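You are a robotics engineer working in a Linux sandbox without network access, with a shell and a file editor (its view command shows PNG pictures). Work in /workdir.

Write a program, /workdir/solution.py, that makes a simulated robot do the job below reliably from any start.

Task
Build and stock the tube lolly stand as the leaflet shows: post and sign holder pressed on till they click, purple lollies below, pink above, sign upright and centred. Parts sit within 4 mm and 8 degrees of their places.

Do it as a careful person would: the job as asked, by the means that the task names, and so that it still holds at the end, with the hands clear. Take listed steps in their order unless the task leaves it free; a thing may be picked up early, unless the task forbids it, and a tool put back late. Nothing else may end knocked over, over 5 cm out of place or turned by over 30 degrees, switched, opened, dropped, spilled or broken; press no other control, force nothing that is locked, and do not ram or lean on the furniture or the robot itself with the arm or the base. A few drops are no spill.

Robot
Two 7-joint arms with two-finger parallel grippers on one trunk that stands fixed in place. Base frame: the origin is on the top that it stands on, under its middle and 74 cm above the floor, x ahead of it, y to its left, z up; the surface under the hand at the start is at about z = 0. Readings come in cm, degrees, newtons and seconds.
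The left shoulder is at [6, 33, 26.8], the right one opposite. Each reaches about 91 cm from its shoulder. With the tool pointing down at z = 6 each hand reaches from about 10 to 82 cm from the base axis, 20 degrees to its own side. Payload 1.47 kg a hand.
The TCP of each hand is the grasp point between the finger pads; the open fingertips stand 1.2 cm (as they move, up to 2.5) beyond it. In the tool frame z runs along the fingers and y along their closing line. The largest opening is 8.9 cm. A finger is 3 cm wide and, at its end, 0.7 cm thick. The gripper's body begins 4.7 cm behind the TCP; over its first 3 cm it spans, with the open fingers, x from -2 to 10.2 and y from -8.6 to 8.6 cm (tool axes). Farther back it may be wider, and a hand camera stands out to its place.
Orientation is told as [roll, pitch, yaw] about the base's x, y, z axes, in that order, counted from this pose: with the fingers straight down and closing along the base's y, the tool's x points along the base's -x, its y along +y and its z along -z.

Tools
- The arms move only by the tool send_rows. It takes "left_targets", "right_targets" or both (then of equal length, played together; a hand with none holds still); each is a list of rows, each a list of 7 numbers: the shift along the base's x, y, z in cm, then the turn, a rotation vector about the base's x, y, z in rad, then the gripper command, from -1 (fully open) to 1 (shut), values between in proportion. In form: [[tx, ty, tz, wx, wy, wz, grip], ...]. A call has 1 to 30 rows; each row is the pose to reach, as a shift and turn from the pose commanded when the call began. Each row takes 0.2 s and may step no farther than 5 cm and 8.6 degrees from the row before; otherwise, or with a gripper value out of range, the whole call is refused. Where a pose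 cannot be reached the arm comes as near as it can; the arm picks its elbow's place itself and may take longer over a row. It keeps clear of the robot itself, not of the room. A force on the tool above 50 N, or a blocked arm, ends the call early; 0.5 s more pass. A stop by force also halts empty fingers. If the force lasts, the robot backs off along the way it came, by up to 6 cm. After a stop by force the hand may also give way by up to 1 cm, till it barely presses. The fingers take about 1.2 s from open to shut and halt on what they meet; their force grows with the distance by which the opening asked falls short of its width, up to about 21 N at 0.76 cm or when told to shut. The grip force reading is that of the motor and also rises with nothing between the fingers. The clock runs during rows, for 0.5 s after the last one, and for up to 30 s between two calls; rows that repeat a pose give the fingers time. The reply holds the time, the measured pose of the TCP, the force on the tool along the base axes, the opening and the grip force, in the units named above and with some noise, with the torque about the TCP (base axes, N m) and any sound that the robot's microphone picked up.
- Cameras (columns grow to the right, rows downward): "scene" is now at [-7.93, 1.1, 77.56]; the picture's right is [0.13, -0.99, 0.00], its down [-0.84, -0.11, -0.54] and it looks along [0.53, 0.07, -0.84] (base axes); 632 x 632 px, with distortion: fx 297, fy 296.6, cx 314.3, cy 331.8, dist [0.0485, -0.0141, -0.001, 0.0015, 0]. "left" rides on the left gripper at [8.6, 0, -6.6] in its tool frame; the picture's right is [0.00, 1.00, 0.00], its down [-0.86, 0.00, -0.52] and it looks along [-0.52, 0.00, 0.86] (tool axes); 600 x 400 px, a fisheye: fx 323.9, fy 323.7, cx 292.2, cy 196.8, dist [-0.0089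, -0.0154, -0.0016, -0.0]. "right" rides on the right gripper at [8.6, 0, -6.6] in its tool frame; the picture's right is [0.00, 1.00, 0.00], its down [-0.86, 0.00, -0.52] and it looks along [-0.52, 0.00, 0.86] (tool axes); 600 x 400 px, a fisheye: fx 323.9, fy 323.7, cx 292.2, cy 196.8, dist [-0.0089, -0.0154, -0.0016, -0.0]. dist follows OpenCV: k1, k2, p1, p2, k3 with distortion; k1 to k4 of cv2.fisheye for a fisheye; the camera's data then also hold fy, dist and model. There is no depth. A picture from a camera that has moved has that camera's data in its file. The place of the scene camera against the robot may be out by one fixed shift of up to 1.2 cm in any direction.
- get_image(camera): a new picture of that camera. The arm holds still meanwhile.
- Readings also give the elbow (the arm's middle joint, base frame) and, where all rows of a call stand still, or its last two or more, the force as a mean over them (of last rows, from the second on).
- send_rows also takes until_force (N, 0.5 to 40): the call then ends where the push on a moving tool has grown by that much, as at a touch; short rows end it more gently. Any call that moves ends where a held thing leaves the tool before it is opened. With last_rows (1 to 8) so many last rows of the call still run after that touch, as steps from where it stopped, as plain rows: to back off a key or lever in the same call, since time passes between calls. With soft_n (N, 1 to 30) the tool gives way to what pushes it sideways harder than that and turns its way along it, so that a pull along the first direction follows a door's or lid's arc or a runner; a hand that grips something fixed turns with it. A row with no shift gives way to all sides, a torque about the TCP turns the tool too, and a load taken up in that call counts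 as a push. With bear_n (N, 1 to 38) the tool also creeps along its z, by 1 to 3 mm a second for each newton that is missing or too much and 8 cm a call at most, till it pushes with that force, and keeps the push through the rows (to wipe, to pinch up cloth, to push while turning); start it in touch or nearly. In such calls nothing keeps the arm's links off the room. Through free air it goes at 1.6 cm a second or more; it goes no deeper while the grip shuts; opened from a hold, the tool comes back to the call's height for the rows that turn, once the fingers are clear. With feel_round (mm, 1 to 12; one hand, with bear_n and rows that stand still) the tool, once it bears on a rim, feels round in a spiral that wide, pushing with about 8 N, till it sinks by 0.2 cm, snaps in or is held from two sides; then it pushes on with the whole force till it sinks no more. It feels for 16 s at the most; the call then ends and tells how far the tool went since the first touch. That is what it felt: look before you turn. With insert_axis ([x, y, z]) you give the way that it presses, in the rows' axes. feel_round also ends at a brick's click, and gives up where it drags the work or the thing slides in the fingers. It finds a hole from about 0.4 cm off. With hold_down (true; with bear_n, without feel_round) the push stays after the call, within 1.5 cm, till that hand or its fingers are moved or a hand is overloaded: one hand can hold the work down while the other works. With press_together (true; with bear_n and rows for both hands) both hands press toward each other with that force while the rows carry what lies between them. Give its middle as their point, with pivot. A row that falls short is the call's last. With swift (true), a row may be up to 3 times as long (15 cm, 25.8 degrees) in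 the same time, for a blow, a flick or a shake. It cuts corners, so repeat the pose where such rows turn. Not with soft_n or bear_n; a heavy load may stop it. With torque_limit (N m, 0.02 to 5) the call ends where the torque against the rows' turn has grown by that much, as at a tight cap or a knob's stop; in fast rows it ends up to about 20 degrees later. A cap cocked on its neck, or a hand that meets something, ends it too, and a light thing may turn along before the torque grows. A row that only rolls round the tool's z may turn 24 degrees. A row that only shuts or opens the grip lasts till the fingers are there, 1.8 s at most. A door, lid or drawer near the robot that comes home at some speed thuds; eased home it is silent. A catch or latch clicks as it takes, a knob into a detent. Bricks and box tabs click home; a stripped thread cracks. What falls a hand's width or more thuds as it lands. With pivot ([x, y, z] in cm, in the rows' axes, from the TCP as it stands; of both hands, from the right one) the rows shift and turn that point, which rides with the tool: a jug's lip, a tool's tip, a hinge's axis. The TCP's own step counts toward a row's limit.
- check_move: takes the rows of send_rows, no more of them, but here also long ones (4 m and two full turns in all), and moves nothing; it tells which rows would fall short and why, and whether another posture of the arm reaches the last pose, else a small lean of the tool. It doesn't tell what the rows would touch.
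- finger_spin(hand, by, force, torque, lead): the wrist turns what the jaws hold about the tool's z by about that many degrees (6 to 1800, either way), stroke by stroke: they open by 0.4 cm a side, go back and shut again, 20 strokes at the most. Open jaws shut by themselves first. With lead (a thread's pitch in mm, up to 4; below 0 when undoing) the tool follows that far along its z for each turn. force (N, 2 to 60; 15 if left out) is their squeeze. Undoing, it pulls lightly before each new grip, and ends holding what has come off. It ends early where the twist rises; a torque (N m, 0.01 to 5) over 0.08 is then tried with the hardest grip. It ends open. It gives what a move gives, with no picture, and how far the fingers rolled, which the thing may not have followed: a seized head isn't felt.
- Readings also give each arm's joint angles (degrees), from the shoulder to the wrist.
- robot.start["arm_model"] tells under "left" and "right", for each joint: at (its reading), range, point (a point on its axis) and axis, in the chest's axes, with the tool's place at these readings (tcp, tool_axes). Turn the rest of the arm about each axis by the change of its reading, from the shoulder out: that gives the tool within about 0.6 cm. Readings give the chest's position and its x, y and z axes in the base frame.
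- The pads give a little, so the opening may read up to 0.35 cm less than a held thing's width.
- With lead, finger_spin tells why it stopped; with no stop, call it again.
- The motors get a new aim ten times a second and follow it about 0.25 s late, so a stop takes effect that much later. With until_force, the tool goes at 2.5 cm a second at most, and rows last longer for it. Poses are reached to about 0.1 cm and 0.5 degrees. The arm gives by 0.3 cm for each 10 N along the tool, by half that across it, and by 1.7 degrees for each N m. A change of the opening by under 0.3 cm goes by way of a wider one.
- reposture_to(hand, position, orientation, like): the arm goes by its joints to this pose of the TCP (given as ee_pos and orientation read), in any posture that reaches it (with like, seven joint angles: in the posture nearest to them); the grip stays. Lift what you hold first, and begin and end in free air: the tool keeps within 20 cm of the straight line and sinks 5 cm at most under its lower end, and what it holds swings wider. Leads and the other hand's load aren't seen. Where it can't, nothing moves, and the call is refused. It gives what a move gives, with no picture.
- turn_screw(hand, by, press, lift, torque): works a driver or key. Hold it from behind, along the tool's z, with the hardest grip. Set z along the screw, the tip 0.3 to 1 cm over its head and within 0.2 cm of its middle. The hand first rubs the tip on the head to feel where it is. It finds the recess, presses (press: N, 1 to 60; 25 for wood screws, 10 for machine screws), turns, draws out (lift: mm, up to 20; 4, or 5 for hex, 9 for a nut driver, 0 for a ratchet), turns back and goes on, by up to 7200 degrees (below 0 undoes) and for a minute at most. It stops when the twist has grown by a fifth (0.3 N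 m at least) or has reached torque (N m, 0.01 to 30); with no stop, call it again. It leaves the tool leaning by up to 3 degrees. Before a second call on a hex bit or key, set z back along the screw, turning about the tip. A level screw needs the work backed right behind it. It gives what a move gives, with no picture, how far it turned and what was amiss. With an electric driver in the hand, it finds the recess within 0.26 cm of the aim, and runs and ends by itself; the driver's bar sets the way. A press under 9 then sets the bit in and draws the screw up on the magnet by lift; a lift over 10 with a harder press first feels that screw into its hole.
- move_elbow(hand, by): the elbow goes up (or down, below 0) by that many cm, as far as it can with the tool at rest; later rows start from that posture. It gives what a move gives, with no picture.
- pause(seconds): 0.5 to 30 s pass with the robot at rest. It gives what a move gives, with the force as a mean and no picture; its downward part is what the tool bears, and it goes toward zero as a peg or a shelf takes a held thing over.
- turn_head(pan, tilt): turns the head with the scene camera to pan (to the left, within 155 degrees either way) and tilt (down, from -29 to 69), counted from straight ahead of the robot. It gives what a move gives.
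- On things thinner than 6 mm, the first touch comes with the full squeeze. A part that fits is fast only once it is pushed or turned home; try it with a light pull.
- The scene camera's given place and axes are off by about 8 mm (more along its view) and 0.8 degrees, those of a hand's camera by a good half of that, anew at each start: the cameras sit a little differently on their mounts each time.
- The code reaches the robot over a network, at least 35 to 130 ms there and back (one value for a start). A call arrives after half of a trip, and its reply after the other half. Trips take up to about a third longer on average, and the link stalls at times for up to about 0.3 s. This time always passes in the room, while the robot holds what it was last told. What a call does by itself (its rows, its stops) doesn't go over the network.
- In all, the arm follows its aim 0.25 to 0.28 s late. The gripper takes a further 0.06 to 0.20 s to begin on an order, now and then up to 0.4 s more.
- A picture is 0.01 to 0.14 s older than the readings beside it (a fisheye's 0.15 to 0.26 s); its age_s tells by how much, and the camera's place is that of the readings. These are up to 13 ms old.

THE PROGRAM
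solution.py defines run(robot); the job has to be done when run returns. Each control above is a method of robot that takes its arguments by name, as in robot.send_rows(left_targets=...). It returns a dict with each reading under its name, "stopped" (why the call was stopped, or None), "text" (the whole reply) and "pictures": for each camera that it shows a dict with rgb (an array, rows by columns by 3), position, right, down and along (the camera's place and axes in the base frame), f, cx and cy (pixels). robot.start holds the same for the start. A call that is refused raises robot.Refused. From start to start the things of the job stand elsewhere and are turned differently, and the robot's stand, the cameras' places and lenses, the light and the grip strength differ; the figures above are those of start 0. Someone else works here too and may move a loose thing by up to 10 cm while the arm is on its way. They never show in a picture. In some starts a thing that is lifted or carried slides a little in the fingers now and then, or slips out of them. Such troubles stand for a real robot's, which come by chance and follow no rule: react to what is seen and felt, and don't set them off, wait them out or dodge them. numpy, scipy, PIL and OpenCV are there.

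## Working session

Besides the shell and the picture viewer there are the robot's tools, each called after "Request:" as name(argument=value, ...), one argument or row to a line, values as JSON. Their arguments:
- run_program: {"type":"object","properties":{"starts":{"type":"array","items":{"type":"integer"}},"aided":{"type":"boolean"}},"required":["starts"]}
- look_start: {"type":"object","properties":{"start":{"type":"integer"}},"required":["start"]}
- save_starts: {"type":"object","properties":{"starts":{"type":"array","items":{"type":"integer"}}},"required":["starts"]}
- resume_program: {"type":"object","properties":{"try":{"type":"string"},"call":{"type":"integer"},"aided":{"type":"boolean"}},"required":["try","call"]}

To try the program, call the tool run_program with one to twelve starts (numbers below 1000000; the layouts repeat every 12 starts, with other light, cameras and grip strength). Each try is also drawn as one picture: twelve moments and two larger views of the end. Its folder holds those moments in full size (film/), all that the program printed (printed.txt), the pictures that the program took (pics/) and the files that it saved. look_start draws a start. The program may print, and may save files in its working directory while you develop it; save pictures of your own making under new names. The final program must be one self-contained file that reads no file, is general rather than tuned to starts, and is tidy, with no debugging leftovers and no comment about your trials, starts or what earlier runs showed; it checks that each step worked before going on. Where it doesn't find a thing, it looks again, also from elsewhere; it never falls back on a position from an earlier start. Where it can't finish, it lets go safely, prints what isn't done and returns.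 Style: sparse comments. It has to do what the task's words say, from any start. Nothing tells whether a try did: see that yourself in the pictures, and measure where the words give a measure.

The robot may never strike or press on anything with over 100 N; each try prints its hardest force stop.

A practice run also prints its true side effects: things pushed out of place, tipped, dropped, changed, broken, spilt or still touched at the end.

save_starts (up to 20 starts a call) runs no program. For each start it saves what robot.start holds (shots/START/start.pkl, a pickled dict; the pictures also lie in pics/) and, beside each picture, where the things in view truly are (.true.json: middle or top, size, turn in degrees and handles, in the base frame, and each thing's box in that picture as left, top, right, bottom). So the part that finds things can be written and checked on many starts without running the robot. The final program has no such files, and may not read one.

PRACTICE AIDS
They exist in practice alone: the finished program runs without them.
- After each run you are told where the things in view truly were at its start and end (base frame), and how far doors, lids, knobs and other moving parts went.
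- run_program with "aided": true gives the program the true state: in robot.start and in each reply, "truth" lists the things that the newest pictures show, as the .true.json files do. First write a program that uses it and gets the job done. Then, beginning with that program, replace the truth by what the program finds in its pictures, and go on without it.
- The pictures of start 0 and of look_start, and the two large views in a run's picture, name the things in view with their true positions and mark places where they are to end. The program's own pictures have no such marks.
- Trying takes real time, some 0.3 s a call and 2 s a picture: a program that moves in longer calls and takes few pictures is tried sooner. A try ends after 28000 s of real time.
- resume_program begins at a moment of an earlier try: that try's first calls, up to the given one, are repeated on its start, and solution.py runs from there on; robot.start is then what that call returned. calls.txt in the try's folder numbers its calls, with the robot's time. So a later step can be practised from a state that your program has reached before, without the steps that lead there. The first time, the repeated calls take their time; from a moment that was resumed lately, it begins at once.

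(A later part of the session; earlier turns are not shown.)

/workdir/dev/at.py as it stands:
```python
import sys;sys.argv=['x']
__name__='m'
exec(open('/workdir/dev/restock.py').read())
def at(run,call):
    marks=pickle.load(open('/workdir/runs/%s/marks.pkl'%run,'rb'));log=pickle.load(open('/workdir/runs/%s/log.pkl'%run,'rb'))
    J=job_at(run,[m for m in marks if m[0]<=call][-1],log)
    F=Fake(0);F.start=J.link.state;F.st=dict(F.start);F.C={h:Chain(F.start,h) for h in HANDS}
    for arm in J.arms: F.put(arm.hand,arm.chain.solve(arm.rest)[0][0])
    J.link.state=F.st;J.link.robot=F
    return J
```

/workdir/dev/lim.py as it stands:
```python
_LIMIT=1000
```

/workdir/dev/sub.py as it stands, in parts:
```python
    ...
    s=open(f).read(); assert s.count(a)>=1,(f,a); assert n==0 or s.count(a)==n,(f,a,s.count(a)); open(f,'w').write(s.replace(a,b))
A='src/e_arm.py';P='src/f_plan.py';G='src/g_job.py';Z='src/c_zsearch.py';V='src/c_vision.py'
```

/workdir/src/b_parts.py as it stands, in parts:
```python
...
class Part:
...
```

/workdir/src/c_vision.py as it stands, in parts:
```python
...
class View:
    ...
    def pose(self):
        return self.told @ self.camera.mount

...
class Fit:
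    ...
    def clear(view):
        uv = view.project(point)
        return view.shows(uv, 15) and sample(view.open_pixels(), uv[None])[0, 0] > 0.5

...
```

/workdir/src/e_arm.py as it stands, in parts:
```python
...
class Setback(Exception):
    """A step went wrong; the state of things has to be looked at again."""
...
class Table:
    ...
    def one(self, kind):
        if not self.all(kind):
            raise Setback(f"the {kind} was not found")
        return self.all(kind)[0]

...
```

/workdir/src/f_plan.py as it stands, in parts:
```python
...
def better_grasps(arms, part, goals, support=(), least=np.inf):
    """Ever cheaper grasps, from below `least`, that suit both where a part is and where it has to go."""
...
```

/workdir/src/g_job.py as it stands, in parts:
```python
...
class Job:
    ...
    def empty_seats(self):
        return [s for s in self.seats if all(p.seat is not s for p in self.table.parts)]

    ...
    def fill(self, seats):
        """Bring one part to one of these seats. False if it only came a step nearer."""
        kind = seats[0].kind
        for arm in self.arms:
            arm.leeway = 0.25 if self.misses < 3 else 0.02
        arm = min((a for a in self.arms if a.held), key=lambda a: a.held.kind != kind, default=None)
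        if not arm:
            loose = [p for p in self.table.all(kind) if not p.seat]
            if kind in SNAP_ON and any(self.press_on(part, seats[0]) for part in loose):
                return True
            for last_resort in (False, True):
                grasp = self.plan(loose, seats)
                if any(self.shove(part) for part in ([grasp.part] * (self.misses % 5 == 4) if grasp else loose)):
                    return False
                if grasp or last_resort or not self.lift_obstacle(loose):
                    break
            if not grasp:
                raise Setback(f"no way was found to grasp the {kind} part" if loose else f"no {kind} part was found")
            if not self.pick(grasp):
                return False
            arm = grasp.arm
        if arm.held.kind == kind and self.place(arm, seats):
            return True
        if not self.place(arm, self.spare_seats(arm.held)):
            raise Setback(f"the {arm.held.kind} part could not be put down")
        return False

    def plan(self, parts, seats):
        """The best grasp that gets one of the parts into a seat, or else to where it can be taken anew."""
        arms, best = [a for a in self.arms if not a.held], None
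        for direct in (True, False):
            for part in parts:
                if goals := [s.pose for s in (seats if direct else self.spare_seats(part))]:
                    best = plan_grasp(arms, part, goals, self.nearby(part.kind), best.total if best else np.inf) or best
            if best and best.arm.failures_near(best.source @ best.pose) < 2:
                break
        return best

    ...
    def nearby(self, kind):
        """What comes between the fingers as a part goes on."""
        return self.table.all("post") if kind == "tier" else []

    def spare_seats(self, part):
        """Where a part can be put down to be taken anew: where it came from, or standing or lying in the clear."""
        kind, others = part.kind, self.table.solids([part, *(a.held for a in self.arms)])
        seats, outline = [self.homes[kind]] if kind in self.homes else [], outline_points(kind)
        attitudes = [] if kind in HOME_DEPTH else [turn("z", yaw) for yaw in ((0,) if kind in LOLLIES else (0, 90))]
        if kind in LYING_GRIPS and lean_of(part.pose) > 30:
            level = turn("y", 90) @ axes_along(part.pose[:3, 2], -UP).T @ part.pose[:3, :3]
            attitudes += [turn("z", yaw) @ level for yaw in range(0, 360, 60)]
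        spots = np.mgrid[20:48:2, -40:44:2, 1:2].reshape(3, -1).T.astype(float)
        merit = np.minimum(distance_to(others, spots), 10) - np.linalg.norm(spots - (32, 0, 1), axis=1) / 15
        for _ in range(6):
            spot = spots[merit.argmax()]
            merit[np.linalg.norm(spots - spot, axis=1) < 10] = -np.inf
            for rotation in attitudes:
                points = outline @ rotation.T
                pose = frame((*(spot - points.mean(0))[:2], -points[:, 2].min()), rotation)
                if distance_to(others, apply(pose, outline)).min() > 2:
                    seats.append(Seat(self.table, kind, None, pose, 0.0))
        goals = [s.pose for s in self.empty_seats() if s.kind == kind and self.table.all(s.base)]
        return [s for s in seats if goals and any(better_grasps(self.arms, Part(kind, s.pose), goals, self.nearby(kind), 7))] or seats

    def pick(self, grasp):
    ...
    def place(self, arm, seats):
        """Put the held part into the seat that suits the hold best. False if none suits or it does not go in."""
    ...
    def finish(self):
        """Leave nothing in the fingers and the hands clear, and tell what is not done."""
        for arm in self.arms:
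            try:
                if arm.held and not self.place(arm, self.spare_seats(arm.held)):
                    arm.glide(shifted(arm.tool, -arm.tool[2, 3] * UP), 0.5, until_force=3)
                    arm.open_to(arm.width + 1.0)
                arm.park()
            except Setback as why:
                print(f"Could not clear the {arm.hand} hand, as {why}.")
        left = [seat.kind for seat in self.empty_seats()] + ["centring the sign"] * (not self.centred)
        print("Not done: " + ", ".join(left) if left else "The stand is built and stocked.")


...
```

```bash
cat /tmp/an179.txt | cut -c1-700; cd /workdir; cat src/e_arm.py
```

```text
[('leaflet', [59.0, -0.9, 16.1]), ('foot', [35.4, 7.8, 1.9]), ('tier', [14.7, 21.5, 1.0]), ('post', [27.3, -2.9, 1.4]), ('sign', [23.3, -9.7, 4.7]), ('tray', [32.9, 38.8, 1.2]), ('tray', [36.3, -28.0, 1.2]), ('block', [16.8, 4.5, 0.9]), ('rest', [23.2, -9.7, 0.8]), ('purple', [34.3, 14.3, 6.1]), ('purple', [28.8, 6.7, 6.1]), ('purple', [36.4, 1.2, 6.1]), ('purple', [41.9, 8.7, 6.1]), ('pink', [41.4, -16.3, 4.3]), ('pink', [14.6, -19.6, 4.3]), ('pink', [29.7, -10.7, 4.3]), ('pink', [41.4, -31.5, 4.7]), ('holder', [13.2, -10.4, 4.1])]
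axis [-0.98 -0.17  0.  ]
0.25 -9 [36.2 -1.3  1.4] same None spare 17 [90, 90, 90, 90, 90] plan None 38
0.25 -6 [33.2 -1.8  1.4] same None spare 17 [90, 90, 90, 90, 90] plan None 37
0.25 -3 [30.3 -2.4  1.4] same None spare 17 [90, 90, 90, 90, 90] plan None 105
0.25 0 [27.3 -2.9  1.4] same None spare 17 [90, 90, 90, 90, 90] plan None 68
0.25 3 [24.4 -3.4  1.4] same None spare 17 [90, 90, 90, 90, 90] plan None 66
0.25 6 [21.4 -3.9  1.4] same ('right', np.float64(23.9), 2.06) spare 17 [90, 90, 90, 90, 90] plan ('right', np.float64(20.5), 2.06) 27
0.25 9 [18.5 -4.5  1.4] same ('left', np.float64(13.8), 2.06) spare 17 [90, 90, 90, 90, 90] plan ('right', np.float64(16.1), 0.83) 29
0.02 -9 [36.2 -1.3  1.4] same None spare 17 [90, 90, 90, 90, 90] plan None 88
0.02 -6 [33.2 -1.8  1.4] same None spare 17 [90, 90, 90, 90, 90] plan None 84
0.02 -3 [30.3 -2.4  1.4] same None spare 17 [90, 90, 90, 90, 90] plan None 54
0.02 0 [27.3 -2.9  1.4] same ('right', np.float64(16.3), 2.06) spare 17 [90, 90, 90, 90, 90] plan ('left', np.float64(12.0), 2.06) 47
0.02 3 [24.4 -3.4  1.4] same ('left', np.float64(19.0), 2.06) spare 17 [90, 90, 90, 90, 90] plan ('left', np.float64(14.2), 2.06) 36
0.02 6 [21.4 -3.9  1.4] same ('right', np.float64(16.1), 2.06) spare 17 [90, 90, 90, 90, 90] plan ('right', np.float64(20.5), 2.06) 18
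0.02 9 [18.5 -4.5  1.4] same ('left', np.float64(13.8), 2.06) spare 17 [90, 90, 90, 90, 90] plan ('right', np.float64(16.1), 0.83) 21
[56, 65, 72, 78, 89, 142, 151, 158, 164, 175, 179, 185, 195, 203, 209, 224, 277, 277, 287, 289, 304, 310, 316, 316, 327, 329, 344, 350, 356, 356, 368, 370, 385, 391, 397, 397, 408, 410, 425, 431, 438, 438, 449, 451, 466, 472, 480, 480, 491, 493, 508, 514, 520, 520, 531, 533, 548, 554, 560, 560, 571, 573, 588, 594, 600, 600, 611, 613, 628, 634, 640, 640, 651, 653, 668, 674, 680, 680, 691, 693, 708, 714, 720, 720, 731, 733, 748, 754, 761, 761, 772, 774, 780, 784]


# ---------------------------------------------------------------- moving

class Setback(Exception):
    """A step went wrong; the state of things has to be looked at again."""


class OutOfReach(Setback):
    """The robot kept the hand from a pose."""


class Table:
    """The things found so far, and the room round them."""

    def __init__(self):
        self.parts, self.columns, self.flanges = [Part("unseen", np.eye(4))], [], []
        self.bounds = np.array([-47.5, 55.0, 66.0])  # y to the right, y to the left, x ahead

    def all(self, kind):
        return [p for p in self.parts if p.kind == kind]

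    def one(self, kind):
        if not self.all(kind):
            raise Setback(f"the {kind} was not found")
        return self.all(kind)[0]

    def move(self, part, pose):
        """What is seated on a part moves with it."""
        for other in self.parts:
            if other.seat and other.seat.base == part.kind:
                self.move(other, pose @ inverse(part.pose) @ other.pose)
        part.pose = pose

    def solids(self, but=()):
        return [s for p in self.parts if p not in but and not p.lost for s in p.solids()]

    def fringes(self):
        """The arms' base flanges, and the leaflet's card, which stands a little before its printed outline."""
        return self.flanges + [s.moved(frame((-0.55, 0, 0))) for leaflet in self.all("leaflet") for s in leaflet.solids()]

    def walls(self):
        """Whatever lies beyond the table's edges counts as wall."""
        right, left, back = self.bounds
        return [box(300, 100, 0, 150, y=right - 50), box(300, 100, 0, 150, y=left + 50), box(100, 300, 0, 150, x=back + 50)]


def least_gap(solids, centres, radii, enough=8.0):
    """For each row of balls, its distance from the nearest solid."""
    least = np.full(len(centres), enough)
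    for solid in solids:
        rough = np.abs(centres - solid.pose[:3, 3]) - np.abs(solid.pose[:3, :3]) @ solid.half
        rows, balls = np.nonzero(rough.max(-1) - radii < least[:, None])
        np.minimum.at(least, rows, solid.distance(centres[rows, balls]) - radii[balls])
    return least


class Link:
    """Calls the robot and keeps its latest readings."""

    def __init__(self, robot):
        self.robot, self.state, self.snaps = robot, robot.start, 0

    def call(self, name, **arguments):
        try:
            reply = getattr(self.robot, name)(**arguments)
        except self.robot.Refused as why:
            raise Setback(f"{name} was refused: {why}")
        if "clock" in reply:
            self.state = reply
            self.snaps += any(sound in str(reply.get("heard")) for sound in ("snap", "click"))
        return reply


class Arm:
    WIDEST, CRUISE = 8.9, 10.0
    # Two postures with the upper arm nearly upright. In the second the shoulder's bulge is turned outward.
    ERECT, TUCKED = np.array([[0.0, -4, 0, 76, 0, 115, 0], [160, -4, -160, 80, 0, 115, 0]])

    def __init__(self, link, hand, table):
        self.link, self.hand, self.table = link, hand, table
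        self.chain, self.camera = Chain(link.state, hand), Camera()
        self.other, self.grip, self.held, self.hold, self.tucked = None, -1.0, None, None, False
        self.shunned, self.trail, self.leeway = [], [], 0.25
        self.rest = frame((41, self.chain.shoulder[1], 40), tool_axes(180))
        table.columns.append(cylinder(5, 0, 31, None, *self.chain.shoulder[:2]))
        table.flanges += [cylinder(radius, 0, top, None, *self.chain.shoulder[:2]) for radius, top in ((6.95, 10), (6.2, 16))]

    def reading(self, name):
        return np.array(self.link.state[f"{self.hand}_{name}"], float)

    @property
    def tool(self):
        return frame(self.reading("ee_pos"),
                     Rotation.from_euler("xyz", self.reading("orientation"), degrees=True).as_matrix() @ TOOL_DOWN)

    @property
    def joints(self):
        return self.reading("joint angles")

    @property
    def width(self):
        return float(self.reading("width"))

    def load(self):
        """The held part as balls in the tool frame."""
        points = apply(self.hold, outline_points(self.held.kind)) if self.held else np.zeros((0, 3))
        return np.c_[points, np.full(len(points), 0.1)]

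    def hand_balls(self):
        return np.vstack([gripper_balls(self.width), self.load()])

    def body(self, q=None):
        """The arm's links and gripper as ball centres and radii."""
        balls = self.hand_balls()
        links, tool = self.chain.balls((self.joints if q is None else q)[None], balls)
        return np.vstack([links[0], tool[0]]), np.r_[Chain.LINKS[:, 4], balls[:, 3]]

    def failures_near(self, pose):
        return sum(np.less(gap(pose, failed), (8, 25)).all() for failed in self.shunned)

    def wall_gaps(self, q=None):
        centres, radii = self.body(q)
        return np.array([(wall.distance(centres) - radii).min() for wall in self.table.walls()])

    def aside(self):
        """The posture that leaves the other arm most room and keeps off the walls."""
        free = all(self.wall_gaps(q).min() > 1.5 for q in np.linspace(self.ERECT, self.TUCKED, 3))
        return self.TUCKED if free else self.chain.solve(self.rest)[0][0]

    def tool_gap(self, poses, balls, but=(), floor=-0.3):
        """Room round the gripper at these poses. Fingertips may come nearer to things than the rest."""
        poses = np.asarray(poses).reshape(-1, 4, 4)
        centres = np.einsum("nij,bj->nbi", poses[:, :3, :3], balls[:, :3]) + poses[:, None, :3, 3]
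        radii = balls[:, 3] + 0.25 * np.maximum(balls[:, 3] - 0.7, 0)
        room = self.table.solids((*but, self.held)) + self.table.walls() + self.table.fringes() + TRUNK
        return np.minimum(least_gap(room, centres, radii), (centres[..., 2] - radii).min(1) - floor)

    def link_gap(self, q, balls, other_at=None):
        """Room round the links at these joint angles, and between this arm and itself or the other."""
        links, tool = self.chain.balls(q, balls)
        radii = Chain.LINKS[:, 4]
        least = least_gap(self.table.solids([self.held]) + TRUNK, links[:, 5:], radii[5:]) - 1
        least = np.minimum(least, least_gap(self.table.walls(), links[:, 4:], radii[4:]))
        least = np.minimum(least, (links[:, 5:, 2] - radii[5:]).min(1) - 1)
        big = (balls[:, 3] > 0.9) | (np.arange(len(balls)) % 4 == 0)
        outer, outer_radii = np.concatenate([links[:, 15:], tool[:, big]], 1), np.r_[radii[15:], balls[big, 3]]
        least = np.minimum(least, least_gap(self.table.columns, outer, outer_radii) - 0.7)
        own = np.linalg.norm(outer[:, :, None] - links[:, None, :6], axis=-1) - outer_radii[:, None] - radii[:6]
        least = np.minimum(least, own.min((1, 2)) - 0.7)
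        centres, sizes = self.other.body(other_at)
        keep = (sizes > 0.9) | (np.arange(len(sizes)) % 4 == 0)
        mine, my_radii = np.concatenate([links[:, 1:15], outer], 1), np.r_[radii[1:15], outer_radii]
        apart = cdist(mine.reshape(-1, 3), centres[keep]) - sizes[keep]
        return np.minimum(least, (apart.min(1).reshape(len(q), -1) - my_radii).min(1) - 1.5)

    def room(self, q):
        balls = self.hand_balls()
        return np.minimum(self.tool_gap(self.chain.forward(q), balls), self.link_gap(q, balls))

    def rows(self, rows, **options):
        reply = self.link.call("send_rows", **{f"{self.hand}_targets": [[*map(float, r), self.grip] for r in rows]}, **options)
        self.heed(reply)
        return reply

    def heed(self, reply):
        """Take note of a wall that is nearer than it looked, and of where the held part is."""
        if "something outside" in str(reply["stopped"]):
            self.table.bounds -= np.where(self.wall_gaps() < 3, 3, 0) * np.sign(self.table.bounds)
        if self.held:
            self.held.pose = self.tool @ self.hold
            if "left the tool" in str(reply["stopped"]) or self.width < 0.5 * self.held_width:
                part, self.held.lost = self.held, True
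                self.open_to(self.held_width + 1.0)
                raise Setback(f"the {part.kind} slipped out of the fingers")

    def glide(self, goal, step=2.5, **options):
        """Straight to a pose. Returns why the move was stopped, if it was."""
        while True:
            start = self.tool
            distance, angle = gap(start, goal)
            count = max(1, int(np.ceil(max(distance / step, angle / min(7.5, 3 * step)))))
            whole = np.r_[goal[:3, 3] - start[:3, 3], rotvec(goal[:3, :3] @ start[:3, :3].T)]
            stopped = self.rows([whole * (i + 1) / count for i in range(min(count, 30))], **options)["stopped"]
            if stopped or count <= 30 or gap(self.tool, goal)[0] > distance - 5 * step:
                return stopped

    def reach(self, goal, step=2.5, within=0.3, **options):
        """Straight to a pose through free air, and there to within so many cm."""
        for _ in range(4):
            distance, angle = gap(self.tool, goal)
            if distance < within and angle < 8 * within:
                return
            stopped = self.glide(goal, step, **options)
            if stopped:
                raise Setback(f"the {self.hand} hand was stopped on its way: {stopped}")
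        distance, angle = gap(self.tool, goal)
        if distance > within + 0.15 or angle > 8 * within + 1:
            raise OutOfReach(f"the {self.hand} hand fell short by {distance:.1f} cm and {angle:.0f} degrees")

    def bear(self, force, rows, **options):
        """Creep straight down till the tool bears with that force."""
        return self.rows([np.zeros(6)] * rows, bear_n=force, insert_axis=[0, 0, -1], **options)

    def open_to(self, width):
        self.held, self.grip = None, float(np.clip(1 - 2 * width / self.WIDEST, -1, 1))
        self.rows([np.zeros(6)] * 2)

    def shut(self):
        self.grip = 1.0
        self.rows([np.zeros(6)])
        self.rows([np.zeros(6)] * 2)

    def take(self, part, hold):
        self.held, self.hold, self.held_width = part, hold, self.width
        part.pose, part.seat = self.tool @ hold, None

    def hop(self, q):
        """By the joints, in stretches short enough to stay near the straight line."""
        start = self.joints
        for pieces in range(1, 7):
            places = self.chain.forward(np.linspace(start, q, 6 * pieces + 1))[:, :3, 3]
            bows = np.vstack([places[i:i + 7] - np.linspace(places[i], places[i + 6], 7) for i in range(0, 6 * pieces, 6)])
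            if np.linalg.norm(bows, axis=1).max() < 12 and bows[:, 2].min() > -3:
                break
        for stop in np.linspace(start, q, pieces + 1)[1:]:
            pose = self.chain.forward(stop)[0]
            angles = Rotation.from_matrix(pose[:3, :3] @ TOOL_DOWN).as_euler("xyz", degrees=True)
            try:
                reply = self.link.call("reposture_to", hand=self.hand, position=pose[:3, 3].tolist(),
                                       orientation=angles.tolist(), like=stop.tolist())
            except Setback:
                for q in np.linspace(self.joints, stop, 2 + int(np.abs(stop - self.joints).max() / 10))[1:]:
                    self.reach(self.chain.forward(q)[0], within=1.0)
                continue
            self.heed(reply)
            if reply["stopped"]:
                raise Setback(f"the {self.hand} arm was stopped on its way: {reply['stopped']}")
            if gap(self.tool, pose)[0] > 2:
                raise OutOfReach(f"the {self.hand} arm did not get to its posture")

    def is_near(self, goal):
        """Whether a short straight way leads to the goal, above the small things and with room."""
        (distance, angle), balls = gap(self.tool, goal), self.hand_balls()
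        if distance > 15 or angle > 25 or abs(self.joints[2]) > 45:
            return False
        poses = [between(self.tool, goal, t) for t in np.linspace(0, 1, 8)]
        q, fine = self.chain.solve(poses, self.joints)
        return (fine.all() and min(apply(p, balls[:, :3])[:, 2].min() for p in poses) > self.CRUISE
                and min(self.tool_gap(poses, balls).min(), self.link_gap(q, balls).min()) > 1.5)

    def route(self, goal):
        """A way up, across by the joints and down to the goal that has room; None if there is none."""
        balls, here = self.hand_balls(), self.tool

        def climb(pose, seed):
            """Poses on the way up from a pose, straight or along the tool, with their joint angles."""
            found = []
            for way in (UP, -pose[:3, 2]) if pose[2, 2] > -0.97 else (UP,):
                poses = [shifted(pose, way * h) for h in range(0, 33, 2)]
                q, fine = self.chain.solve(poses, seed)
                gaps = self.room(q)
                fine = np.logical_and.accumulate(fine & (gaps > min(gaps[0] - 0.1, 0.8)))
                fine[0] |= seed is not None
                fine &= seed is not None or gaps[0] > -1
                found += [(2 * i, poses[i], q[i], gaps[i]) for i in range(0, 17, 2) if fine[i]]
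            return [f for f in found if apply(f[1], balls[:, :3])[:, 2].min() > self.CRUISE] or found

        def passage(*stops):
            legs = [np.linspace(a, b, 3 + int(np.abs(b - a)[:6].max() / 3 + abs(b - a)[6] / 12)) for a, b in zip(stops, stops[1:])]
            return self.room(np.vstack(legs)).min()

        pairs = sorted(itertools.product(climb(here, self.joints), climb(goal, None)),
                       key=lambda p: max(p[0][0], p[1][0]) + 0.3 * (p[0][0] + p[1][0]))
        best, least = None, min([1.0] + [max(p[k][3] for p in pairs) - 0.2 for k in (0, 1) if pairs])
        for detour in (False, True):
            for a, b in pairs[::5] if detour else pairs:
                for via in self.detours(a[2], b[2]) if detour else [()]:
                    if least < min(a[3], b[3], 2.5) and passage(a[2], *via, b[2]) > least:
                        best, least = (a[1], [*via, b[2]]), passage(a[2], *via, b[2])
            if best:
                return best

    def detours(self, a, b):
        """Postures high over the table in which the arm can swing and the hand can roll."""
        for away in (36, 48, 24):
            q = self.chain.solve(frame((*(self.chain.shoulder[:2] + (away, 0)), 42), tool_axes(180)))[0][0]
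            for share in ((0.5,), (0.15, 0.85)):
                yield [np.r_[a[0] + t * (b[0] - a[0]), q[1:6], a[6] + t * (b[6] - a[6])] for t in share]
            yield [np.r_[q[:6], a[6]], np.r_[q[:6], b[6]]]

    def try_travel(self, goal, within=0.3, room=0.0):
        if self.tool_gap(goal, self.hand_balls())[0] < room:
            return False
        try:
            if self.tucked and not self.swing(self.ERECT):
                return False
            distance, angle = gap(self.tool, goal)
            if (distance > 0.5 or angle > 2) and not self.is_near(goal):
                route = self.route(goal)
                if route is None:
                    return False
                self.reach(route[0], within=1.0)
                for q in route[1]:
                    self.trail.append(self.joints)
                    self.hop(q)
            self.reach(goal, within=within, **({"until_force": 8} if goal[2, 3] < self.tool[2, 3] - 1 else {}))
        except OutOfReach:
            return False
        return True

    def travel(self, goal, within=0.3):
        """Go to a pose, if need be after the other arm has made way. False if there is no way."""
        if self.try_travel(goal, within):
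            return True
        if self.other.tucked:
            return False
        if self.link_gap(self.joints[None], self.hand_balls())[0] < 1:
            self.try_travel(self.rest, 1.0)
        if not self.other.try_travel(self.other.rest, 1.0):
            return False
        return self.try_travel(goal, within) or self.other.tuck() and self.try_travel(goal, within)

    def swing(self, posture):
        """Turn the upper arm about itself, once the other hand is out of its way."""
        if self.link_gap(np.linspace(self.joints, posture, 9), self.hand_balls()).min() < 1:
            if self.other.tucked or not self.other.try_travel(self.other.rest, 1.0):
                return False
        self.hop(posture)
        self.tucked = abs(self.joints[2]) > 90
        return True

    def tuck(self):
        if self.aside() is self.TUCKED and self.try_travel(self.chain.forward(self.ERECT)[0], 1.0):
            self.swing(self.TUCKED)
        return self.tucked

    def make_way(self, goal):
        """Rest, or tuck in if that gives the other arm room which it needs at its goal."""
        q, balls = self.other.chain.solve([goal, backed(goal, 7), shifted(goal, 7 * UP)])[0], self.other.hand_balls()
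        at_rest, aside = (self.other.link_gap(q, balls, at).min() for at in (self.chain.solve(self.rest)[0][0], self.aside()))
        needed = at_rest < min(2.0, aside - 0.3)
        if not (needed and self.tucked):
            self.park()
            if needed:
                self.tuck()

    def shortfall(self, goal):
        """By how much the robot itself expects to fall short on the straight way to the goal."""
        row = [*map(float, np.r_[goal[:3, 3] - self.tool[:3, 3], rotvec(goal[:3, :3] @ self.tool[:3, :3].T)]), self.grip]
        short = re.search(r"short by ([\d.]+) cm", self.link.call("check_move", **{f"{self.hand}_targets": [row]})["text"])
        return float(short[1]) if short else 0.0

    def park(self):
        """Go to rest; if there is no way from here, then from higher up or from farther back along the way the arm came."""
        tries = 0
        while not self.travel(self.rest, 1.0):
            way_back = self.trail and self.room(np.linspace(self.joints, self.trail[-1], 40)).min() > 0
            if (tries := tries + 1) > 5 or not way_back and self.tool[2, 3] > 32:
                raise Setback(f"there is no free way for the {self.hand} arm")
            if way_back:
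                self.hop(self.trail.pop())
            else:
                self.glide(shifted(self.tool, 6 * UP), until_force=6)
        self.trail.clear()
        if not self.held and self.grip > -1:
            self.open_to(self.WIDEST)

    def look(self):
        time.sleep(0.3)  # a picture is older than its readings, so let the arm settle
        picture = self.link.call("get_image", camera=self.hand)["pictures"][self.hand]
        centres, radii = self.other.body()
        limbs = [cylinder(r, z - r, z + r, None, x, y) for (x, y, z), r in zip(centres, radii) if r > 2]
        screens = finger_solids(self.tool, self.width) + finger_solids(self.other.tool, self.other.width)
        return View(picture, self.camera, screens + limbs + self.table.columns + TRUNK)
```

```bash
cd /workdir; python3 - <<'E'
from PIL import Image
import glob
W=Image.new('RGB',(4*400,3*330))
for i,s in enumerate(range(181,193)):
    f=sorted(glob.glob(f'runs/066_start{s}/film/*'))
    im=Image.open(f'runs/066_start{s}/film.png').convert('RGB')
    if i==0: print(f)
    g=[x for x in f if x.endswith('.png') or x.endswith('.jpg')]
    im=Image.open(g[11] if len(g)>11 else g[-1]).convert('RGB')
    w,h=im.size
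    W.paste(im.crop((int(w*.25),int(h*.12),int(w*.8),int(h*.575))).resize((400,330),Image.LANCZOS),(i%4*400,i//4*330))
W.save('/tmp/ends2.png')
E
```

```text
['runs/066_start181/film/00_0s.png', 'runs/066_start181/film/01_32s.png', 'runs/066_start181/film/02_82s.png', 'runs/066_start181/film/03_118s.png', 'runs/066_start181/film/04_157s.png', 'runs/066_start181/film/05_199s.png', 'runs/066_start181/film/06_282s.png', 'runs/066_start181/film/07_356s.png', 'runs/066_start181/film/08_463s.png', 'runs/066_start181/film/09_576s.png', 'runs/066_start181/film/10_800s.png', 'runs/066_start181/film/11_899s.png']
```

View /tmp/ends2.png

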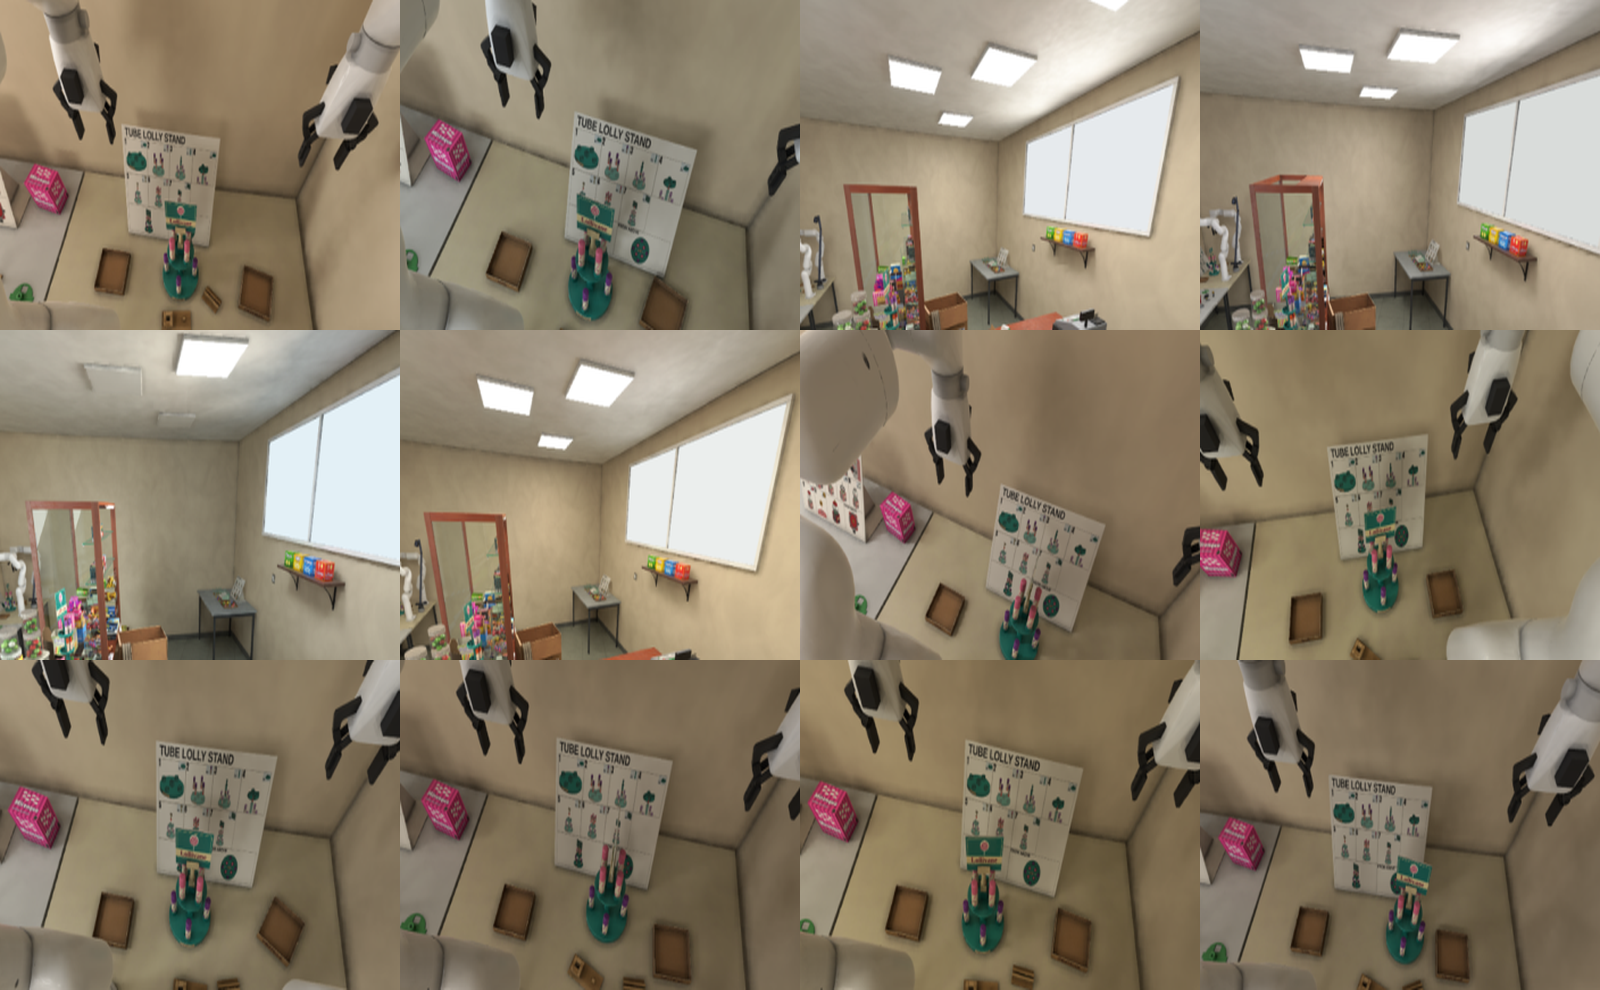

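```bash
cd /workdir; nproc; cat dev/restock.py | head -40; cat /tmp/lim.py; grep -n "SHOVE" -B6 -A3 dev/rec.py | cut -c1-220; sed -n '/DROP post/,$p' runs/065_start177/dev.txt | head -50 | cut -c1-200
cat > /tmp/an179b.py <<'E'
exec(open('/workdir/dev/at.py').read())
import time,os
call=int(os.environ['C'])
J=at('065_start179',call)
post=J.table.one('post');seats=[s for s in J.empty_seats() if s.kind=='post']
for a in J.arms:a.leeway=0.02
t=time.time();g=J.plan([post],seats)
print(call,np.round(post.pose[:3,3],2),post.lost,'plan',g and (g.arm.hand,round(g.total,1),g.width),round(time.time()-t),flush=True)
E
for c in 226 235 246 258 268; do (OMP_NUM_THREADS=1 C=$c timeout 100 python3 /tmp/an179b.py > /tmp/an179_$c.txt 2>&1 &) ; done; sleep 45; cat /tmp/an179_*.txt
```

```text
2
"""python3 dev/restock.py RUN:CALL ... : take_stock offline on the survey that ended at that call, from the state before it"""
exec(open('/workdir/dev/lib.py').read());exec(open('/workdir/dev/fake.py').read())
import sys
def job_at(run,mark,log):
    class R: start=dict(log[0][2])
    J=Job(R);J.calibrated=True;J.table.bounds[:2]=-52,62;J.table.parts=[]
    for k,p,s,l in mark[2]:
        part=Part(k,p);part.lost=l;J.table.parts.append(part)
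    for part,(k,p,s,l) in zip(J.table.parts,mark[2]):
        if s: part.seat=min((x for x in J.seats if x.kind==k),key=lambda x:gap(x.pose,p)[0])
    return J
def restock(run,call,say=print):
    marks=pickle.load(open('/workdir/runs/%s/marks.pkl'%run,'rb'));log=pickle.load(open('/workdir/runs/%s/log.pkl'%run,'rb'))
    i=max(i for i,m in enumerate(marks) if m[1]=='stock' and m[0]<=call);m,before=marks[i],marks[i-1]
    J=job_at(run,before,log);cams={h:Camera() for h in HANDS}
    for h in HANDS:
        cams[h].mount=m[3][h][0]
        if before[3][h][1] and not m[3][h][1]: min(J.table.all(before[3][h][1][0]),key=lambda p:bool(p.seat)-p.pose[2,3]/100).lost=True
    V=runviews(run,cams,max(before[0],m[0]-48),m[0]);t=time.time();J.take_stock(V)
    say('==',run,m[0],len(V),'views %.0fs'%(time.time()-t),'missing',[k for k,n in STOCK.items() if len(J.table.all(k))<n],'empty',len(J.empty_seats()))
    for p in J.table.parts:
        e=err(V,p.kind,p.pose) if p.kind in GRIPS else None
        if e is not None and (np.abs(e*(1,1,1,.03,.06)).max()>.25 or lean_of(p.pose)>3 or (not p.seat and p.pose[2,3]>1)): say('   ',p.kind,'seated'*bool(p.seat),p.pose[:3,3],'lean %.0f'%lean_of(p.pose),e)
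    return J,V
if __name__=='__main__':
    for x in sys.argv[1:]: restock(x.split(':')[0],int(x.split(':')[1]))
_LIMIT=400
70-    _mark(j,'hold');d=a.hold@inverse(b)
71-    _say('   hold','' if r else 'UNSEEN',_err(a.held.kind,a.held.pose),_last(a.held.kind,a.held.pose),'tip moved',(a.hold-b)[:3,3],'swing %.1f'%np.degrees(rotvec(d[:3,:3])[1]))
72-_wrap(Job,'sight_hold',_hold,lambda j,a,v:a.hold)
73-_wrap(Job,'push_home',lambda r,b,j,a,s,w:_say('   push',r,'off',(a.held.pose-s.pose)[:3,3],'F',a.reading('contact_force')))
74-def _place(r,b,j,a,s): _mark(j,'placed');_say('   placed',r,'seat'*bool(b.seat),_err(b.kind,b.pose),_last(b.kind,b.pose))
75-_wrap(Job,'place',_place,lambda j,a,s:a.held)
76:_wrap(Job,'shove',lambda r,b,j,p:lean_of(p.pose)>30 and (_mark(j,'shove'),_say('SHOVE',r,p.kind,b[:3,3],'->',p.pose[:3,3])),lambda j,p:p.pose)
77-_wrap(Job,'call_witness',lambda r,b,j,a,s:r or _say('   no witness'))
78-_run=run
79-def run(robot):
 226 DROP post [28.6   2.03 13.94]
 227   [send_rows ['heard: thud']]
 229   ! place the post slipped out of the fingers
 277 STOCK 19 views; edges [-57.5  61.5  66. ] 
 277       post  [29.2   2.03  3.01] lean 89 err[ 0.04 -0.03  0.02  0.33  0.18]
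 277       missing [] empty 8
 277 SHOVE False post [29.2   2.03  3.01] -> [29.2   2.03  3.01]
 277 PICK purple left [40.23  3.    1.8 ] lean 0 cost 0.2 pitch 0
 284    hover err[ 0.01 -0.01 -0.    0.    0.  ] sup [0.78] n 123
 287    picked True w 2.13
 289 SHOVE False post [29.2   2.03  3.01] -> [29.2   2.03  3.01]
 304 STOCK 7 views; edges [-57.5  61.5  66. ] 
 304       post  [29.2   2.03  3.01] lean 89 err[ 0.04 -0.03  0.02  0.33  0.18]
 304       missing [] empty 9
 310    base foot err[ 0.03 -0.07  0.   -0.28  0.  ] sup [0.53 0.63] n874 moved 0.00 0.0
 310    hold  err[-0.02 -0.09  0.01  0.   -0.69] sup [0.83 0.68] n133 tip moved [-0.    0.01 -0.06] swing -0.4
 312    push True off [0.01 0.03 0.02] F [-1.1  1.   5.1]
 316    placed True seat err[-0.07 -0.1   0.    0.    0.  ] sup [0.62 0.82] n173
 316 SHOVE False post [29.2   2.03  3.01] -> [29.2   2.03  3.01]
 316 PICK purple left [40.23  3.    1.8 ] lean 0 cost 0.2 pitch 0
 324    hover err[-0.02 -0.07 -0.    0.    0.  ] sup [0.78] n 125
 327    picked True w 2.13
 329 SHOVE False post [29.2   2.03  3.01] -> [29.2   2.03  3.01]
 344 STOCK 7 views; edges [-57.5  61.5  66. ] 
 344       post  [29.2   2.03  3.01] lean 89 err[ 0.04 -0.03  0.02  0.33  0.18]
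 344       missing [] empty 9
 350    base foot err[ 0.03 -0.07  0.   -0.28  0.  ] sup [0.53 0.62] n873 moved 0.00 0.0
 350    hold  err[-0.02 -0.03  0.09  0.    0.42] sup [0.83 0.72] n135 tip moved [-0.04  0.02 -0.06] swing -0.5
 352    push True off [0.02 0.01 0.07] F [-1.4  0.7  3.7]
 356    placed True seat err[-0.07 -0.    0.    0.    0.  ] sup [0.71 0.71] n173
 356 SHOVE False post [29.2   2.03  3.01] -> [29.2   2.03  3.01]
 356 PICK purple left [40.23  3.    1.8 ] lean 0 cost 0.2 pitch 0
 365    hover err[-0.01 -0.03 -0.    0.    0.  ] sup [0.79] n 123
 368    picked True w 2.11
 370 SHOVE False post [29.2   2.03  3.01] -> [29.2   2.03  3.01]
 385 STOCK 7 views; edges [-57.5  61.5  66. ] 
 385       post  [29.2   2.03  3.01] lean 89 err[ 0.04 -0.03  0.02  0.33  0.18]
 385       missing [] empty 9
 391    base foot err[ 0.03 -0.07  0.   -0.28  0.  ] sup [0.53 0.64] n873 moved 0.00 0.0
 391    hold  err[ 0.02 -0.04  0.09  0.    0.42] sup [0.86 0.72] n132 tip moved [-0.04  0.   -0.07] swing -0.4
 393    push True off [ 0.07 -0.01  0.03] F [-0.9  0.   3.3]
 397    placed True seat err[-0.07 -0.    0.    0.    0.  ] sup [0.72 0.67] n173
 397 SHOVE False post [29.2   2.03  3.01] -> [29.2   2.03  3.01]
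 397 PICK purple left [40.23  3.    1.8 ] lean 0 cost 0.2 pitch 0
 405    hover err[-0.02 -0.03 -0.    0.    0.  ] sup [0.78] n 125
 408    picked True w 2.1
 410 SHOVE False post [29.2   2.03  3.01] -> [29.2   2.03  3.01]
 425 STOCK 7 views; edges [-57.5  61.5  66. ] 
 425       post  [29.2   2.03  3.01] lean 89 err[ 0.04 -0.03  0.02  0.33  0.18]
 425       missing [] empty 9
```

View /workdir/runs/065_start177/film.png

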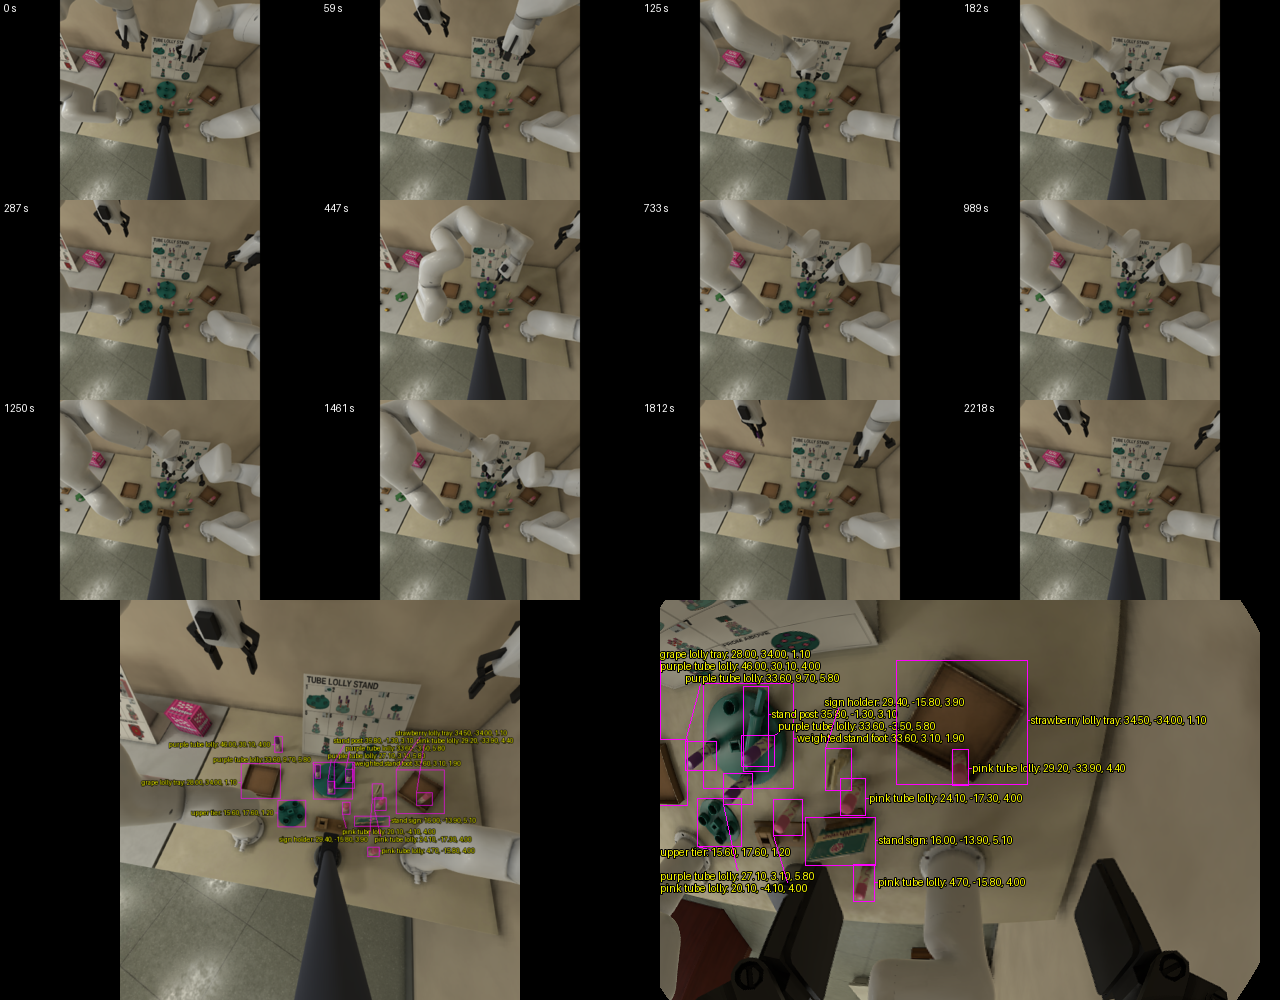

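```bash
cd /workdir; pkill -f an179b; cat /tmp/an179_*.txt; python3 - <<'E'
p='src/g_job.py';s=open(p).read()
def rep(a,b):
    global s
    assert s.count(a)==1,a
    s=s.replace(a,b)
rep('''        if not self.place(arm, self.spare_seats(arm.held)):
            raise Setback(f"the {arm.held.kind} part could not be put down")''','''        if not self.put_down(arm):
            raise Setback(f"the {arm.held.kind} part could not be put down")''')
rep('''        for direct in (True, False):
            for part in parts:
                if goals := [s.pose for s in (seats if direct else self.spare_seats(part))]:
''','''        for choices in zip(*(itertools.chain([seats], self.spare_seats(part)) for part in parts)):
            for part, choice in zip(parts, choices):
                if goals := [s.pose for s in choice]:
''')
rep('''        """Where a part can be put down to be taken anew: where it came from, or standing or lying in the clear."""''',
'''        """Ever less handy choices of places to take a part anew from: where it came from, or standing or lying in the clear."""''')
rep('''        return [s for s in seats if goals and any(better_grasps(self.arms, Part(kind, s.pose), goals, self.nearby(kind), 7))] or seats
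''','''        for limit in (7, 16):
            handy = [s for s in seats if goals and any(better_grasps(self.arms, Part(kind, s.pose), goals, self.nearby(kind), limit))]
            seats = [s for s in seats if s not in handy]
            yield handy
        yield seats

    def put_down(self, arm):
        return any(self.place(arm, seats) for seats in self.spare_seats(arm.held))
''')
rep('''                if arm.held and not self.place(arm, self.spare_seats(arm.held)):''','''                if arm.held and not self.put_down(arm):''')
open(p,'w').write(s)
E
grep -n "spare_seats" src/*.py dev/rec.py dev/mkresume.py; cat dev/mkresume.py; cat build.sh; head -12 dev/lib.py
```

```text
226 [31.5  -2.16  1.26] False plan ('left', np.float64(14.2), 2.06) 48
235 [34.45 -1.63  1.26] False plan ('left', np.float64(12.0), 2.06) 48
246 [31.47 -2.16  1.26] False plan ('left', np.float64(14.2), 2.06) 47
258 [34.39 -1.64  1.26] False plan ('left', np.float64(12.0), 2.06) 48
268 [31.32 -2.19  1.26] False plan ('left', np.float64(11.5), 2.06) 49
src/g_job.py:266:        for choices in zip(*(itertools.chain([seats], self.spare_seats(part)) for part in parts)):
src/g_job.py:314:    def spare_seats(self, part):
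src/g_job.py:340:        return any(self.place(arm, seats) for seats in self.spare_seats(arm.held))
"""python3 dev/mkresume.py RUN markcall right left -> /tmp/res.py, which restores the program's knowledge"""
import pickle,sys,numpy as np
marks=pickle.load(open('/workdir/runs/%s/marks.pkl'%sys.argv[1],'rb'));m=[m for m in marks if m[0]<=int(sys.argv[2])][-1]
parts=[(k,np.round(p,5).tolist(),s,l) for k,p,s,l in m[2]];mounts={h:np.round(v[0],6).tolist() for h,v in m[3].items()}
open('/tmp/res.py','w').write('''
_init=Job.__init__
def _restore(j,robot):
    _init(j,robot);j.calibrated=True;j.table.bounds[:2]=%s,%s;j.table.parts=[]
    def fix(p): p=np.array(p);return frame(p[:3,3],Rotation.from_matrix(p[:3,:3]).as_matrix())
    for k,p,s,l in %r: j.table.parts.append(Part(k,fix(p),s or None));j.table.parts[-1].lost=l
    for p in j.table.parts:
        if p.seat: p.seat=min((s for s in j.seats if s.kind==p.kind),key=lambda s:gap(s.pose,p.pose)[0])
    for k,p in %r: j.homes[k]=Seat(j.table,k,None,fix(p),HOME_DEPTH[k])
    for a in j.arms: a.camera.mount=fix(%r[a.hand]);a.grip=float(np.clip(1-2*a.width/8.9,-1,1))
Job.__init__=_restore
'''%(sys.argv[3],sys.argv[4],parts,[(k,p.tolist()) for k,p,s,l in marks[0][2] if k in('post','sign') and p[2,2]>.999 and p[2,3]<1],mounts))
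print(m[0],m[1])
#!/bin/bash
# build.sh [extra files...]
cd /workdir
cat src/a_geom.py src/a2_solid.py $(ls src/[b-z]*.py) "$@" > solution.py
python3 -m py_compile solution.py && wc -l solution.py
import glob,pickle,time,os
for _f in sorted(glob.glob('/workdir/src/*.py'),key=lambda f:f.replace('a_','a0')): exec(compile(open(_f).read(),_f,'exec'))
np.set_printoptions(precision=2,suppress=True,linewidth=170)
def tool_of(st,h): return frame(st[h+'_ee_pos'],Rotation.from_euler('xyz',st[h+'_orientation'],degrees=True).as_matrix()@TOOL_DOWN)
COLS=[cylinder(5,0,31,None,6,y) for y in (-33,33)]
def loadlog(path):
    log=pickle.load(open('/workdir/runs/'+path+'/log.pkl','rb'));F=iter(picfiles(path))
    for n,k,r in log:
        if n=='get_image' and 'rgb' not in r['pictures'][k['camera']]: r['pictures'][k['camera']]['rgb']=cv2.imread(next(F))[...,::-1].copy()
    return log
def logviews(path,cams=None,learn=True):
    log=loadlog(path);out=[];last=log[0][2]
```

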